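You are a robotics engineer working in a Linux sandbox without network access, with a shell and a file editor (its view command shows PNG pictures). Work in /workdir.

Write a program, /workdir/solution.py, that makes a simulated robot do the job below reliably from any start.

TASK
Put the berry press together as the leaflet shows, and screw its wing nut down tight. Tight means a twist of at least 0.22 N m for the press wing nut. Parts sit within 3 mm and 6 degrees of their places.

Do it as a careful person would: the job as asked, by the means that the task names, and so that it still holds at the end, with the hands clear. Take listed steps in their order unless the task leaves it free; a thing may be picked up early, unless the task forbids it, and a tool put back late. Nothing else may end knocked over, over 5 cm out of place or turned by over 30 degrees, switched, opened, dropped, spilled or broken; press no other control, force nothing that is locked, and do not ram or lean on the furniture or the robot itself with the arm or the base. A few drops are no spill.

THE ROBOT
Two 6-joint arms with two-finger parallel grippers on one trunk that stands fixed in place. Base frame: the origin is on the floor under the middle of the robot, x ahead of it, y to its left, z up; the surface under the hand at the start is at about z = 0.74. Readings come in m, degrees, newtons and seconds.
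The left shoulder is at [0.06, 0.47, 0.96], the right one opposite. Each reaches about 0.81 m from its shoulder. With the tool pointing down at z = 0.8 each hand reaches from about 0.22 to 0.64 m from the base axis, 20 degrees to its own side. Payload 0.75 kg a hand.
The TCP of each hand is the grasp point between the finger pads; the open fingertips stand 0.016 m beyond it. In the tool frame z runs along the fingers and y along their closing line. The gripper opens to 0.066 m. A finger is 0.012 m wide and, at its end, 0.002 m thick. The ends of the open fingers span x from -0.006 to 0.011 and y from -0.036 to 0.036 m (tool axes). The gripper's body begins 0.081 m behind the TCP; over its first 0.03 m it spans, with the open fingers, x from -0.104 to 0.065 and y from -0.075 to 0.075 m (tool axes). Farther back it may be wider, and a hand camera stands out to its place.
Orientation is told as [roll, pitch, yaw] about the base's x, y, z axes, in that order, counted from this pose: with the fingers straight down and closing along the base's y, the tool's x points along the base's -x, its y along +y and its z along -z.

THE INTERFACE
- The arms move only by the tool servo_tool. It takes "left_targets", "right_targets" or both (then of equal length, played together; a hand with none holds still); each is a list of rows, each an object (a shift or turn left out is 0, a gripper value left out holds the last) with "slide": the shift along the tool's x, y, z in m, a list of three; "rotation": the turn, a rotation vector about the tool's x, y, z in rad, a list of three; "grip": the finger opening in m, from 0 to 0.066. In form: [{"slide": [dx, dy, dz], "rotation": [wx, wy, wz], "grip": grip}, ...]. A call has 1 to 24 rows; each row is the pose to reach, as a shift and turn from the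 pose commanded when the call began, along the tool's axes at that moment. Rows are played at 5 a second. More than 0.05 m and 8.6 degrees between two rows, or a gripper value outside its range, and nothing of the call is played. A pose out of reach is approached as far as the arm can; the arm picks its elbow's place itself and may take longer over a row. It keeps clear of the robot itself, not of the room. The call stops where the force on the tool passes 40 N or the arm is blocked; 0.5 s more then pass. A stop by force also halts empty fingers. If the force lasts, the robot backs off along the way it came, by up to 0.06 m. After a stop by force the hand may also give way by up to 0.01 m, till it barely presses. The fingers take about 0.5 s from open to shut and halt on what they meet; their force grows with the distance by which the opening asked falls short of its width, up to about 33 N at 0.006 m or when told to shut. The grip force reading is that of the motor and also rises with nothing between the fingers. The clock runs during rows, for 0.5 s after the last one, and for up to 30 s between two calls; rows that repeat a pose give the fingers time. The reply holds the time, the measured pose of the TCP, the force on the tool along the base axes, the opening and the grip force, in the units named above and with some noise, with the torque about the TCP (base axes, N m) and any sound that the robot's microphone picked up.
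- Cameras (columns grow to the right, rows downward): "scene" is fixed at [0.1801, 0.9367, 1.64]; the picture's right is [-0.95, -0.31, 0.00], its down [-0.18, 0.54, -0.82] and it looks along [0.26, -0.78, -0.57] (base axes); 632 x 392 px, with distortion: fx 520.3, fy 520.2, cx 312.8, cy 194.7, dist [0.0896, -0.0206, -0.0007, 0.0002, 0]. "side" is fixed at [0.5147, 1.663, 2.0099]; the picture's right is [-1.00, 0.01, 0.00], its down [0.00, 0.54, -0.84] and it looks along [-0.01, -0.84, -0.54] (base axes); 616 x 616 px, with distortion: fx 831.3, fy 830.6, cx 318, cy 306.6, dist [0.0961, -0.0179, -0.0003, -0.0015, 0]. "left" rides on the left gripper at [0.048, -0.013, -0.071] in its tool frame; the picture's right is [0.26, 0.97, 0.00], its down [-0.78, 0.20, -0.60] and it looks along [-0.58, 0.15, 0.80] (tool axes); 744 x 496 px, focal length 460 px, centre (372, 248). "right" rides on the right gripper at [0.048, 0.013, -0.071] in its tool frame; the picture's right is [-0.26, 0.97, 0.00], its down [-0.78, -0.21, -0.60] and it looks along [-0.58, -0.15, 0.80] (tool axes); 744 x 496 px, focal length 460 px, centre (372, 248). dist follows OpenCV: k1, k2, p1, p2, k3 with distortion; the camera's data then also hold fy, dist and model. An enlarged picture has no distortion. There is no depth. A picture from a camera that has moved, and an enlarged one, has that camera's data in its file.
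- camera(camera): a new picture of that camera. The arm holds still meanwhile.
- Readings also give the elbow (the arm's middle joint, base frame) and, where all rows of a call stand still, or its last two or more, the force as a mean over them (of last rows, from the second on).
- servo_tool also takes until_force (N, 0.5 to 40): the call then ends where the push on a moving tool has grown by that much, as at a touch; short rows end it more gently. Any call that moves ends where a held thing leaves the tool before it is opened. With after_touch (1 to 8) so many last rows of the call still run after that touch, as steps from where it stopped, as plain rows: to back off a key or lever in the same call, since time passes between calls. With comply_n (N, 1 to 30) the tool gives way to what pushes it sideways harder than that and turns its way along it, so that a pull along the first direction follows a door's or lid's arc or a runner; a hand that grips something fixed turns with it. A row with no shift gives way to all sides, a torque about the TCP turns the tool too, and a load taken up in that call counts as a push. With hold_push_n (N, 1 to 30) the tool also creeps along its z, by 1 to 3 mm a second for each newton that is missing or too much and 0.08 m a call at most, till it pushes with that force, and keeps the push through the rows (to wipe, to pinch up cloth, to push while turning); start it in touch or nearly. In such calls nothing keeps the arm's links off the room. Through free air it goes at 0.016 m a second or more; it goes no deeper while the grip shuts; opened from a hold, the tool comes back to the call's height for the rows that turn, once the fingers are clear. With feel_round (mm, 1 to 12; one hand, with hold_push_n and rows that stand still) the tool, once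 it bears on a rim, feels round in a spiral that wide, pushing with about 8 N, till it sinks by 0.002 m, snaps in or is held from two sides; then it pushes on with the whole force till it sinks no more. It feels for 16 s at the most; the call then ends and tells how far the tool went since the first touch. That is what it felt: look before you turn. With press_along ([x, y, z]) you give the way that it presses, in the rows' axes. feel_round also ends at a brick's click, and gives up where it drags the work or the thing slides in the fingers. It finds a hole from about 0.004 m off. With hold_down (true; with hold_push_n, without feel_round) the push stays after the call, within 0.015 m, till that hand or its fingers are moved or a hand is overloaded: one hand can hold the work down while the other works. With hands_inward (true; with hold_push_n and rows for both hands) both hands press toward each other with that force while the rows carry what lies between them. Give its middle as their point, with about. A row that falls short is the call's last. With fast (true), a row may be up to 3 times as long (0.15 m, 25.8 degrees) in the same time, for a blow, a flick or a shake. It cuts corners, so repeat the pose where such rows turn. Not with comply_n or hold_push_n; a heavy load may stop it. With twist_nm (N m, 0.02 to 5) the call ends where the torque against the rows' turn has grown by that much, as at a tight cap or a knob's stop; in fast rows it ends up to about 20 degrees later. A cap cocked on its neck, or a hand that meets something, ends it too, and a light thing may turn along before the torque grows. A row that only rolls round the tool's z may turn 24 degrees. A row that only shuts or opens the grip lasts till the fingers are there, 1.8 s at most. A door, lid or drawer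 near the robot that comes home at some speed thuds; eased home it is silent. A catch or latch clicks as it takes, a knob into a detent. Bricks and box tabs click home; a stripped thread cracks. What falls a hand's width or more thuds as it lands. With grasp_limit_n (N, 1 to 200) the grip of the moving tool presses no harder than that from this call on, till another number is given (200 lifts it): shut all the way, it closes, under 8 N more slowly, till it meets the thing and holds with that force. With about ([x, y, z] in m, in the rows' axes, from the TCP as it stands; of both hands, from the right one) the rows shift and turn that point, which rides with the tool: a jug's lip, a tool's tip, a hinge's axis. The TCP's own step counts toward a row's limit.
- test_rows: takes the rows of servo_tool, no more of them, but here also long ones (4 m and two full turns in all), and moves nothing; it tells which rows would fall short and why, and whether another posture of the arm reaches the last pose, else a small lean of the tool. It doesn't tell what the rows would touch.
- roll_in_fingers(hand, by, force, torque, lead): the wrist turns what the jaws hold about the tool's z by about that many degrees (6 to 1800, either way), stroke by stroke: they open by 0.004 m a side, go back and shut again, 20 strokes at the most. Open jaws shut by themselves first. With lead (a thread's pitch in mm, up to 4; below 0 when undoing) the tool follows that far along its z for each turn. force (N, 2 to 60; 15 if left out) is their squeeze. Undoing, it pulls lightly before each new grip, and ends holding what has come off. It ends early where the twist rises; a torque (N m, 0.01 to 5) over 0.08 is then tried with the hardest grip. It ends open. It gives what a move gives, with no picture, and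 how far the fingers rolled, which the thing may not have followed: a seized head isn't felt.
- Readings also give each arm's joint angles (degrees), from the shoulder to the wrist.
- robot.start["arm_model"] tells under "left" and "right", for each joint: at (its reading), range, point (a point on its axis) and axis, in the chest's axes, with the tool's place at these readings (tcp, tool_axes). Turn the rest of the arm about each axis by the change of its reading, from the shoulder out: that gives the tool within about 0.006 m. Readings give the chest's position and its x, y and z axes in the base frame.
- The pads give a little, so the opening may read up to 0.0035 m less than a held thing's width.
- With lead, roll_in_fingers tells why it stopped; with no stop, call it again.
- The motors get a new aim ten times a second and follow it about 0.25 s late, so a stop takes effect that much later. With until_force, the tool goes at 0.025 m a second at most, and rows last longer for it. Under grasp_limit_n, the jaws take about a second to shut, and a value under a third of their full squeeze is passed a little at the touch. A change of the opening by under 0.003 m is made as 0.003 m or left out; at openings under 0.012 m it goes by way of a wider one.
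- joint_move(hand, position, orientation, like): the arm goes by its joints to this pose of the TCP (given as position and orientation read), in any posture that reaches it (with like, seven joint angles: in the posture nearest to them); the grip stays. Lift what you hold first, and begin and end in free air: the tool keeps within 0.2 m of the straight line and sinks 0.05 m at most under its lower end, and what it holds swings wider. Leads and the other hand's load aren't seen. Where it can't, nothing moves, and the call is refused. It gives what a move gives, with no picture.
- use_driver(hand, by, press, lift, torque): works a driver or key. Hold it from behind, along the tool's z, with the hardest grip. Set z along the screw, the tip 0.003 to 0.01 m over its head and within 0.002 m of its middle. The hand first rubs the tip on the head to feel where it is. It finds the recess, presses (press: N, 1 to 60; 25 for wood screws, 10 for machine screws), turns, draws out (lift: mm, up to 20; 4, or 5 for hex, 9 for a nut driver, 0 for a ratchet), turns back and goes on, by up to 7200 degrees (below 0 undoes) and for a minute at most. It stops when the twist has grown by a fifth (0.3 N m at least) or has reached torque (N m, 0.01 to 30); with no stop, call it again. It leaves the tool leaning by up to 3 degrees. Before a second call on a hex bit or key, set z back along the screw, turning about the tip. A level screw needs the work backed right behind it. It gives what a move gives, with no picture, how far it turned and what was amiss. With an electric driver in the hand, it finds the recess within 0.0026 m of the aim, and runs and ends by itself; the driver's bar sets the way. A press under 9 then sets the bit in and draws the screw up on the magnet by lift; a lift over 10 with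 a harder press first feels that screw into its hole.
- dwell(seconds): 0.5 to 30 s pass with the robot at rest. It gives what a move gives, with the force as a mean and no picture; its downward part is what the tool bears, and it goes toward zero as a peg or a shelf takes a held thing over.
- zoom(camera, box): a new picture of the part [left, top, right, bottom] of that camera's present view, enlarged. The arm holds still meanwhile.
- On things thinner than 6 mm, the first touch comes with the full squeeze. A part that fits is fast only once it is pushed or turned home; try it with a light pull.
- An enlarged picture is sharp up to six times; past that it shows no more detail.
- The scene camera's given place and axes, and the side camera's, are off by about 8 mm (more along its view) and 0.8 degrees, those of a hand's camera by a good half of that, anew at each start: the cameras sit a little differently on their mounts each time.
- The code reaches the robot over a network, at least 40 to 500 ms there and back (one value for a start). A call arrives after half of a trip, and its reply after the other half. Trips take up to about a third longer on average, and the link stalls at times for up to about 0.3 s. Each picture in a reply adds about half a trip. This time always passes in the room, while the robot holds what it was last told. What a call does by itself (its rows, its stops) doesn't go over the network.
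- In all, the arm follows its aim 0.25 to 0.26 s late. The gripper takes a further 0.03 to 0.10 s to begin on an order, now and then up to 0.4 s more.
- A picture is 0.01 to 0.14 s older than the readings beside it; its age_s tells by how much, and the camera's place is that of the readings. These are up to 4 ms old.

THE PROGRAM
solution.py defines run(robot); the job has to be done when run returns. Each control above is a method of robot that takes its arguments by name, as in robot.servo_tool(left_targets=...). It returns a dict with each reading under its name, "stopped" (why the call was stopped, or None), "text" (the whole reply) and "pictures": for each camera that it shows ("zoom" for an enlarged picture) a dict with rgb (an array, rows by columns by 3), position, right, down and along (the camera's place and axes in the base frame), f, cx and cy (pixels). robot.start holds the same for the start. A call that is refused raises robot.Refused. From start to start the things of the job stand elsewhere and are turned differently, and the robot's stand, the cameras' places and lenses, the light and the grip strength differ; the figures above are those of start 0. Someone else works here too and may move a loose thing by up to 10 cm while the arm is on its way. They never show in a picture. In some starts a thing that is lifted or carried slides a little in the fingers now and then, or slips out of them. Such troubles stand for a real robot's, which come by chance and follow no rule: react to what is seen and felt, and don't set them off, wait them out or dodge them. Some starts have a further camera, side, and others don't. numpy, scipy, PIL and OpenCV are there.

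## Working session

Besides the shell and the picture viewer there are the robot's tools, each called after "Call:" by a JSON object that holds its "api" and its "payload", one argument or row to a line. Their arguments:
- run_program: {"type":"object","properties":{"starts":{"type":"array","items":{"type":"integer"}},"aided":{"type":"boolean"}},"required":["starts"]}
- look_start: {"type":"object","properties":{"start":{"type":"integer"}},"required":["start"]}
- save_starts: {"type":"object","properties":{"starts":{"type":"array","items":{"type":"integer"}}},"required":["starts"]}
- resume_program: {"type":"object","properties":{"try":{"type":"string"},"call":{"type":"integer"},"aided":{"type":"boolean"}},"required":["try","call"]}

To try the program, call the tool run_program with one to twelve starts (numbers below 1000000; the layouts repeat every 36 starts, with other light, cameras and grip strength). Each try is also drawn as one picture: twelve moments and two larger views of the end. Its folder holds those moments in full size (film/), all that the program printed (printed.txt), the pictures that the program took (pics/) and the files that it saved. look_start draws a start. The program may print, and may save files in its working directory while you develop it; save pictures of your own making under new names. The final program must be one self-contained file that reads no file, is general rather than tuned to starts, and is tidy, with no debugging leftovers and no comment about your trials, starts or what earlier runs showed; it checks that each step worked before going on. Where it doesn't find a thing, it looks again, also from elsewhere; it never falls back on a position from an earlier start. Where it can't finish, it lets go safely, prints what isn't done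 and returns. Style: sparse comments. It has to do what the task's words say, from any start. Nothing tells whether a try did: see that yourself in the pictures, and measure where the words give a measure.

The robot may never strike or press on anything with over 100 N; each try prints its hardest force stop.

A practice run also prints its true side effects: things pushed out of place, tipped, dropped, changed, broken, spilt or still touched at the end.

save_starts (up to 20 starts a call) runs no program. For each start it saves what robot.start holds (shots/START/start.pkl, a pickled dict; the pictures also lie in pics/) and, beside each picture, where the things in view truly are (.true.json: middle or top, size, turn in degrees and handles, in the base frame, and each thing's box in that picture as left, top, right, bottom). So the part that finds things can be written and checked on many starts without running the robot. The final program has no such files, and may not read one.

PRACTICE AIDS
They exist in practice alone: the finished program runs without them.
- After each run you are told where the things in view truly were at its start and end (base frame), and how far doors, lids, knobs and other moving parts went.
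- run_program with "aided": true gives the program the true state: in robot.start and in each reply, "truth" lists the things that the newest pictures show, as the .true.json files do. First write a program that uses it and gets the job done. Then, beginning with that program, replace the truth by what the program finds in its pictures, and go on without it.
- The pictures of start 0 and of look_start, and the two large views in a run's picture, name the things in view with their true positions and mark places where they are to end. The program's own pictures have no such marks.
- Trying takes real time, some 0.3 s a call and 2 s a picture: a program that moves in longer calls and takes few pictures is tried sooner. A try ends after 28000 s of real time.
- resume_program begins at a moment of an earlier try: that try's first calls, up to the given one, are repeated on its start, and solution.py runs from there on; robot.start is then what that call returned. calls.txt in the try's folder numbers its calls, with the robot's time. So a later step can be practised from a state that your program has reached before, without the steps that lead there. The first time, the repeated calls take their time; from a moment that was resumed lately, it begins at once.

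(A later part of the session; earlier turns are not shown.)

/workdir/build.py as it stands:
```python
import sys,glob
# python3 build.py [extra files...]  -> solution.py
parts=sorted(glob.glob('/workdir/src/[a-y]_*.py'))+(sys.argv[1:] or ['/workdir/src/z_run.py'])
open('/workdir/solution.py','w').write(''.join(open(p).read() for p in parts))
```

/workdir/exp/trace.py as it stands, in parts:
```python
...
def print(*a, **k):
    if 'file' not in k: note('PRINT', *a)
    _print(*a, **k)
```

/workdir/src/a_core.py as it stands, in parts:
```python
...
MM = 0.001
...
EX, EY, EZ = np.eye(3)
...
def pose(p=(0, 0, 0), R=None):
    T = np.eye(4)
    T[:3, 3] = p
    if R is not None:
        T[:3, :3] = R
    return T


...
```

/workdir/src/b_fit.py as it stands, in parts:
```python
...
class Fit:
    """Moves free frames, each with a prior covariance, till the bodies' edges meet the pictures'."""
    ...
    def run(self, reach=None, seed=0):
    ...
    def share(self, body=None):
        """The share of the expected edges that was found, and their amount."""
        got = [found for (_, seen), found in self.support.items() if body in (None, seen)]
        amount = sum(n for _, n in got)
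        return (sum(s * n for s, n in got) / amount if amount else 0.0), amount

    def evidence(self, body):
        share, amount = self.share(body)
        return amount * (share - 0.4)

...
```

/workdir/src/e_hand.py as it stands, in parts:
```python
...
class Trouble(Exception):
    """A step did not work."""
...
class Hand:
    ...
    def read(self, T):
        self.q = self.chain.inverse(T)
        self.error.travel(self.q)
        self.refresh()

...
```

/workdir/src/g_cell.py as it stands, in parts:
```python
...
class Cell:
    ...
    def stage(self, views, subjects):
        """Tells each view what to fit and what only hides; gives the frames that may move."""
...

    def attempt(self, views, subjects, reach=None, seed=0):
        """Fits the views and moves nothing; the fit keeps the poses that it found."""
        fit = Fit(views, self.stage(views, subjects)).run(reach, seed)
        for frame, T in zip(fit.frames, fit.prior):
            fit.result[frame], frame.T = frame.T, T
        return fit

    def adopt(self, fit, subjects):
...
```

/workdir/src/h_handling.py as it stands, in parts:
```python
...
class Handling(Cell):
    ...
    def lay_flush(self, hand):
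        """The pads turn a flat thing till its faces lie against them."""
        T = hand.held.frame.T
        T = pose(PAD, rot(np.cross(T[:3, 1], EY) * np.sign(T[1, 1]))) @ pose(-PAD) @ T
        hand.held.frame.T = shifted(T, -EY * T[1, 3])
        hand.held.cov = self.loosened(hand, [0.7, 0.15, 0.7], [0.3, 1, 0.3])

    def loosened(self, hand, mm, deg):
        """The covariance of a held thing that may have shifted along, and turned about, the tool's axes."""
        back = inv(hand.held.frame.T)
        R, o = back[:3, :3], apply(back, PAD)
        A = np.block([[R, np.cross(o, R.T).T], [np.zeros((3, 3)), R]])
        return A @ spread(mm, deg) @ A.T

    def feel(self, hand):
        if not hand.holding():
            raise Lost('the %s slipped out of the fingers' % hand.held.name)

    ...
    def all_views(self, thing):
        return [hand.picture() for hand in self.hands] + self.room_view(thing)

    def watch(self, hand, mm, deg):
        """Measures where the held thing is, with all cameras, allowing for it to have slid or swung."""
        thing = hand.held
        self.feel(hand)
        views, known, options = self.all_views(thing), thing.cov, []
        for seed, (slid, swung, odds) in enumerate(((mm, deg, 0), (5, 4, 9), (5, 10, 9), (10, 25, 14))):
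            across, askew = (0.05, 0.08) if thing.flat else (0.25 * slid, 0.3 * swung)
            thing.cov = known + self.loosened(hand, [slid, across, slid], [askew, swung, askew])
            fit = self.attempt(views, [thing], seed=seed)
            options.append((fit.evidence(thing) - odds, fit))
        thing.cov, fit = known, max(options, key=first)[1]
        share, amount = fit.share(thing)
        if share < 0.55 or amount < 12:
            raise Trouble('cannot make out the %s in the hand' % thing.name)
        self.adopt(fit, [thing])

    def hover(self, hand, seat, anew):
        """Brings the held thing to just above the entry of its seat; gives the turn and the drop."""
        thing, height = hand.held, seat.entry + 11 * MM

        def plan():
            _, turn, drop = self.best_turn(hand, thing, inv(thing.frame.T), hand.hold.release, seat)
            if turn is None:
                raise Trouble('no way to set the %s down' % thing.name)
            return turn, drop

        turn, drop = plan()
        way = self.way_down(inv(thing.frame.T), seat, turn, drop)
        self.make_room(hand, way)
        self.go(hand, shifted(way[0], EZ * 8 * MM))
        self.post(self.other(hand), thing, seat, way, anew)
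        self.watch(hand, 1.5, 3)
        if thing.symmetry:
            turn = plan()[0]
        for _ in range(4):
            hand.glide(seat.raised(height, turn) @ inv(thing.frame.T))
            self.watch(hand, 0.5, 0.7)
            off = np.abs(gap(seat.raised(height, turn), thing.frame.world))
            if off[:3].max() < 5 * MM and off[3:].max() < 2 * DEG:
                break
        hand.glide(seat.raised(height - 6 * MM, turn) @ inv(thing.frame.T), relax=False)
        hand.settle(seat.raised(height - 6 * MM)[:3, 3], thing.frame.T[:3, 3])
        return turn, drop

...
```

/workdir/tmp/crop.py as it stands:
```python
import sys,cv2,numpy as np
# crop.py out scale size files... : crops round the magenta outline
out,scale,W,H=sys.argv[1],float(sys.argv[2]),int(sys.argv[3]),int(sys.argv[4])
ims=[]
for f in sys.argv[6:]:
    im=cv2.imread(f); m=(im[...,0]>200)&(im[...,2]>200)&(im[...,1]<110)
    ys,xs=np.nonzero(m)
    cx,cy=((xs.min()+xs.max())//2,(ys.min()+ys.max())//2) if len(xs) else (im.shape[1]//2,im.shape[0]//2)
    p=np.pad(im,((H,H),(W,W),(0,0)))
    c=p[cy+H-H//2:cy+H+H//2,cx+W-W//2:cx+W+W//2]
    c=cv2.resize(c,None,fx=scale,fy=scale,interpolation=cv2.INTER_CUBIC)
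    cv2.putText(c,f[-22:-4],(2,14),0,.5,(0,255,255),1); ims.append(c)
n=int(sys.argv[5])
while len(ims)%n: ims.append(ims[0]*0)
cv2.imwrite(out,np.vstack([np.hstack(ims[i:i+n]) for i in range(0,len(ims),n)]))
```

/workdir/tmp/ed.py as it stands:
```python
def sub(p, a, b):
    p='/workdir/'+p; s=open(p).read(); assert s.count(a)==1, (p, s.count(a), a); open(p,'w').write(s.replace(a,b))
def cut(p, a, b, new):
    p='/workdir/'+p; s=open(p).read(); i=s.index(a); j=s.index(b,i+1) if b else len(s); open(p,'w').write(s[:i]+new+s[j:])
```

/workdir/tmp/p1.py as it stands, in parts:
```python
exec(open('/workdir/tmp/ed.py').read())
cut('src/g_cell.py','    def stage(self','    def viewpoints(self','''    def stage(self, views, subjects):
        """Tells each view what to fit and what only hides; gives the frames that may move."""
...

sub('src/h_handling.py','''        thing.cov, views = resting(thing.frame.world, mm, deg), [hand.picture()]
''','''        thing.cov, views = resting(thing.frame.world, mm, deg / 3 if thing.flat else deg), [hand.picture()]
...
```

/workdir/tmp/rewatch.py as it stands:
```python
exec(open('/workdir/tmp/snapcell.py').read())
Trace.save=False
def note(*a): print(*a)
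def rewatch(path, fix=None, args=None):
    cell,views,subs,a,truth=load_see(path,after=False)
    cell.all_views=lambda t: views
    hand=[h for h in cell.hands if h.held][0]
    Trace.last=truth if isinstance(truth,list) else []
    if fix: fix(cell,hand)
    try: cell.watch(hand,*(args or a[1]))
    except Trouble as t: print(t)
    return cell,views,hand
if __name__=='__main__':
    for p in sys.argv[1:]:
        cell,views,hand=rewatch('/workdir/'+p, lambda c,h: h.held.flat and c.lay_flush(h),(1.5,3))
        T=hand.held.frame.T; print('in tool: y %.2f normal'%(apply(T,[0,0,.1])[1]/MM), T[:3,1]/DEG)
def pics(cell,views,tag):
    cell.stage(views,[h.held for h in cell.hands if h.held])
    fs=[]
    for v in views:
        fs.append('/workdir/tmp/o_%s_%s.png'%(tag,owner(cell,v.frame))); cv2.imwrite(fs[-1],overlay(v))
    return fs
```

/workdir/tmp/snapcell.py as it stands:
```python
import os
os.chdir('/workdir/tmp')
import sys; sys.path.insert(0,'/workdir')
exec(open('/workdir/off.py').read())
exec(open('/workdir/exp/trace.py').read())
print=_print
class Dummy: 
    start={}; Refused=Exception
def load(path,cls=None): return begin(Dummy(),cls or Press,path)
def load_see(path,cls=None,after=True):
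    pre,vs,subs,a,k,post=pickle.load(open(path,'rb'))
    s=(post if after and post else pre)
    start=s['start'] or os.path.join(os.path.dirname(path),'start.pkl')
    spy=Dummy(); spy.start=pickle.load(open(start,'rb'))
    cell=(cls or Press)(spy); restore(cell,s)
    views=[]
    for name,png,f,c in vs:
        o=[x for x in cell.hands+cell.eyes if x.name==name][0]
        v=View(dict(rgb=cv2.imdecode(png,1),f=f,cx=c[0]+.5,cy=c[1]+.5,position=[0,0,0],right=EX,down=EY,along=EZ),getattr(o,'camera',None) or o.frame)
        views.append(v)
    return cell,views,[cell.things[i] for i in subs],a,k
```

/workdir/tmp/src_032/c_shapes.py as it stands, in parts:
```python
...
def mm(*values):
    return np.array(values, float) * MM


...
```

View /workdir/tmp/m.png

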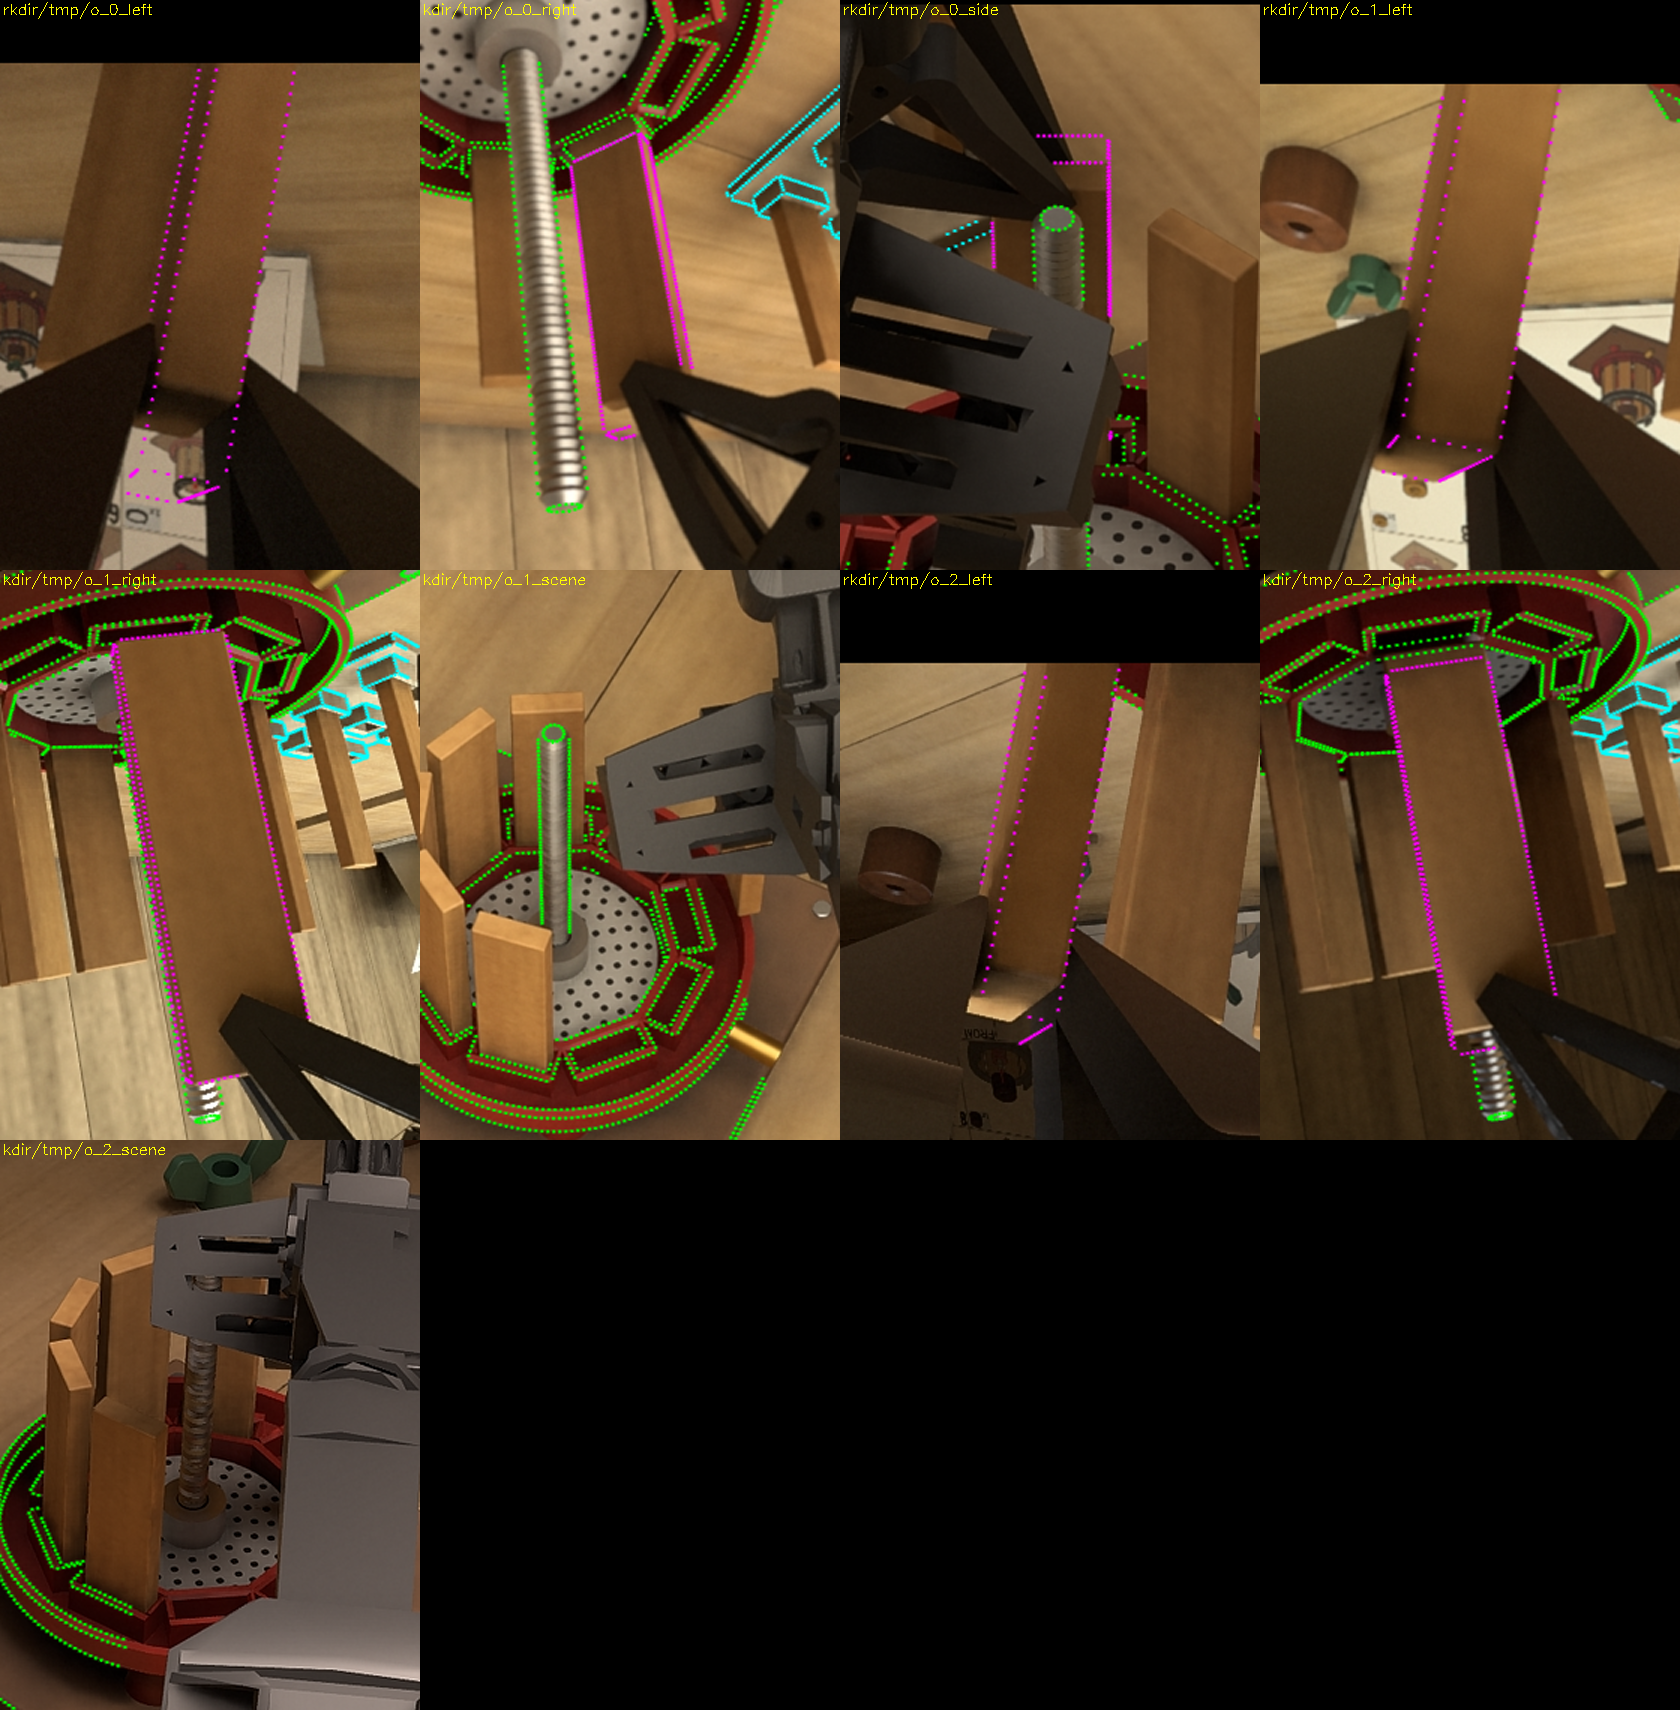

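```bash
cd /workdir && cat > tmp/scan1.py <<'EOF'
import sys
exec(open('/workdir/tmp/rewatch.py').read().replace("__name__=='__main__'","False"))
def note(*a): pass
fs=[]
for i,p in enumerate(sys.argv[1:]):
    cell,views,hand=rewatch('/workdir/'+p, lambda c,h: h.held.flat and c.lay_flush(h),(1.5,3))
    th=hand.held; T=th.frame.T.copy(); out=[]
    for dz in np.arange(-13.5,6.1,1.5):
        th.frame.T=T@pose(EZ*dz*MM); th.cov=cell.loosened(hand,[1,.1,1],[.1,1,.1])
        f=cell.attempt(views,[th],reach=0); out.append((f.evidence(th),dz,f))
    print(p,' '.join('%.0f:%.0f'%(d,e) for e,d,_ in out))
    f=max(out,key=first)[2]; cell.adopt(f,[th]); fs+=pics(cell,views,str(i))[:2]
os.system('python3 /workdir/tmp/crop.py /workdir/tmp/m.png 1.5 280 380 4 '+' '.join(fs))
EOF
python3 tmp/scan1.py runs/032_start8/see048.pkl runs/032_start7/see071.pkl
```

```text
runs/032_start8/see048.pkl -14:75 -12:104 -10:108 -9:109 -8:96 -6:94 -4:64 -3:65 -2:65 0:67 2:61 3:61 4:58 6:57
runs/032_start7/see071.pkl -14:71 -12:70 -10:72 -9:62 -8:87 -6:86 -4:86 -3:87 -2:61 0:65 2:64 3:60 4:58 6:59
```

View /workdir/tmp/m.png

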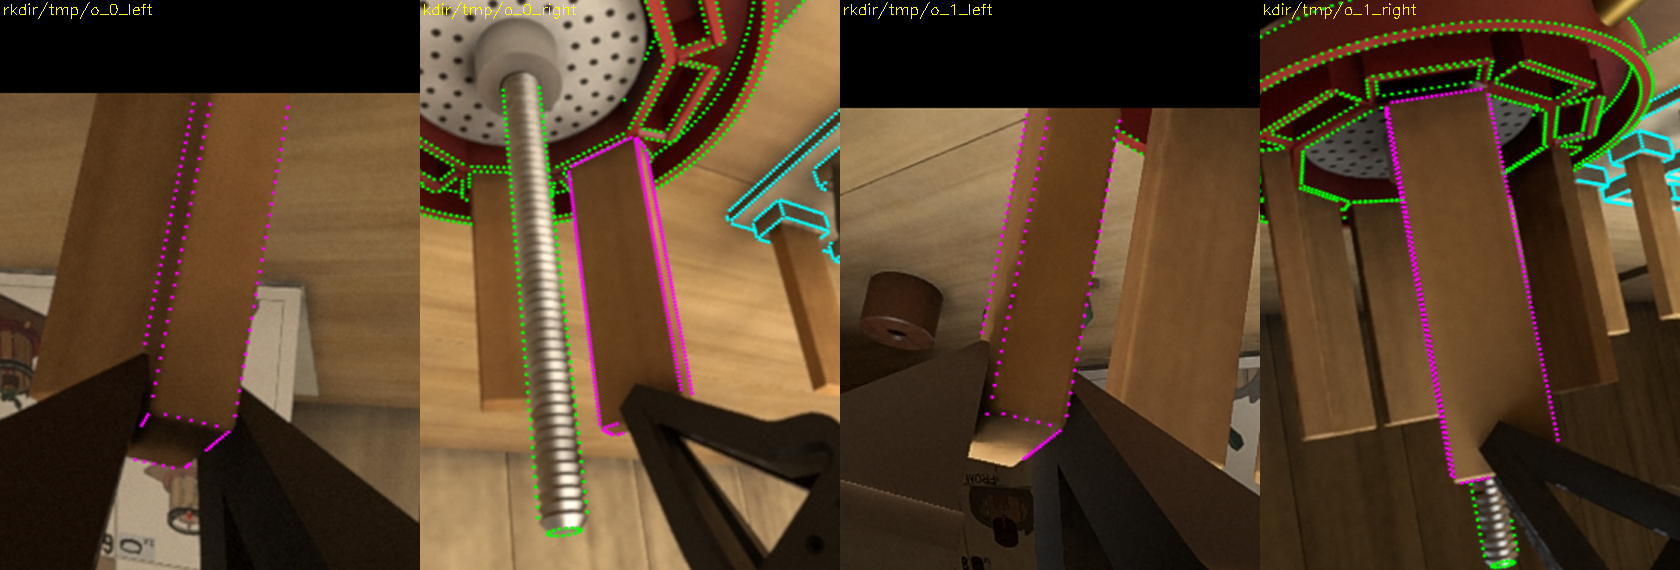

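```bash
cd /workdir && cat > tmp/p2.py <<'EOF'
exec(open('/workdir/tmp/ed.py').read())
sub('src/g_cell.py','''    def attempt(self, views, subjects, reach=None, seed=0):
        """Fits the views and moves nothing; the fit keeps the poses that it found."""
        fit = Fit(views, self.stage(views, subjects)).run(reach, seed)
''','''    def attempt(self, views, subjects, reach=None, seed=0, start=()):
        """Fits the views and moves nothing; the fit keeps the poses that it found."""
        fit = Fit(views, self.stage(views, subjects))
        for frame in start:
            frame.T = start[frame]
        fit.run(reach, seed)
''')
cut('src/h_handling.py','''    def watch(self''','''    def hover(self''','''    def watch(self, hand, slid, swung):
        """Measures where the held thing is, with all cameras; it may have slid or swung farther than expected."""
        thing = hand.held
        self.feel(hand)
        views, known = self.all_views(thing), thing.cov

        def trial(slid, swung, odds, **search):
            across, askew = (0.05, 0.08) if thing.flat else (0.25 * slid, 0.3 * swung)
            thing.cov = known + self.loosened(hand, [slid, across, slid], [askew, swung, askew])
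            fit = self.attempt(views, [thing], **search)
            return fit.evidence(thing) - odds, fit

        best = trial(slid, swung, 0)
        for seed, wider in enumerate(((4, 4), (7, 5), (4, 10), (8, 25), (6, 6))):
            if best[1].share(thing)[0] < 0.83:
                best = max(best, trial(*wider, 9, seed=seed), key=first)
        found = best[1].result
        for along in mm(-12, -9, -6, -3, 3, 6) if thing.flat else ():
            start = {**found, thing.frame: found[thing.frame] @ pose(EZ * along)}
            best = max(best, trial(8, 8, 9, reach=0, start=start), key=first)
        thing.cov, (share, amount) = known, best[1].share(thing)
        if share < 0.55 or amount < 12:
            raise Trouble('cannot make out the %s in the hand' % thing.name)
        self.adopt(best[1], [thing])

''')
EOF
python3 tmp/p2.py; python3 tmp/rewatch.py runs/032_start8/see048.pkl runs/032_start8/see055.pkl runs/032_start15/see077.pkl runs/032_start13/see029.pkl runs/032_start13/see076.pkl runs/032_start7/see071.pkl runs/032_start17/see116.pkl | sed -E 's/ [a-z]{2}\/(base|rack):[0-9.]+\([0-9]+\)//g; s/ (scene|side|left|right)\([^)]*\)//g' | grep -v "in tool"
```

```text
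see#48 watch le/stave:0.54(86) ri/stave:0.89(125) si/stave:0.96(60) > stave(-0.7 -0.7 -9.3 | -0.4 0.1 0.4) EV [67, 67, 67, 67, 67, 67, 98, 107, 93, 64, 63, 57] pick 7 no truth 4.3s
see#55 watch le/stave:0.58(83) ri/stave:0.89(126) si/stave:0.91(70) > stave(-0.2 -0.9 -7.5 | -0.5 0.0 0.4) EV [71, 71, 71, 71, 71, 71, 102, 113, 102, 73, 70, 52] pick 7 no truth 4.0s
see#77 watch le/stave:0.73(95) ri/stave:0.97(161) > stave(3.8 1.3 0.5 | 0.6 -2.1 0.1) EV [124, 93, 96, 93, 105, 116, 95] pick 0 no truth 1.3s
see#29 watch le/stave:0.84(57) ri/stave:0.81(167) sc/stave:0.83(16) > stave(-12.0 -0.1 -2.7 | -0.2 -2.1 0.0) EV [-21, 100, 96, 92, 98, 97, 62, 100, 60, 100, 96, 94] pick 7 no truth 3.4s
see#76 watch le/stave:0.77(78) ri/stave:0.62(196) > stave(-1.5 0.3 -2.0 | 0.1 -0.3 -0.1) EV [60, 71, 48, 72, 51, 73, 48, 35, 48, 53, 50, 36] pick 5 no truth 4.3s
see#71 watch le/stave:0.81(82) ri/stave:0.70(175) > stave(-0.2 -0.2 -4.1 | -0.2 -0.2 0.3) EV [64, 64, 85, 64, 64, 85, 53, 66, 66, 61, 83, 64] pick 5 no truth 4.2s
see#116 watch le/plate:0.90(207) ri/plate:0.96(253) si/plate:0.94(240) > pressing plate(6.2 18.2 2.0 | 14.3 -5.0 0.0) EV [375] pick 0 no truth 0.3s
```

```bash
cd /workdir && python3 build.py exp/trace.py src/z_run.py exp/full.py
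```

```text
(no output)
```

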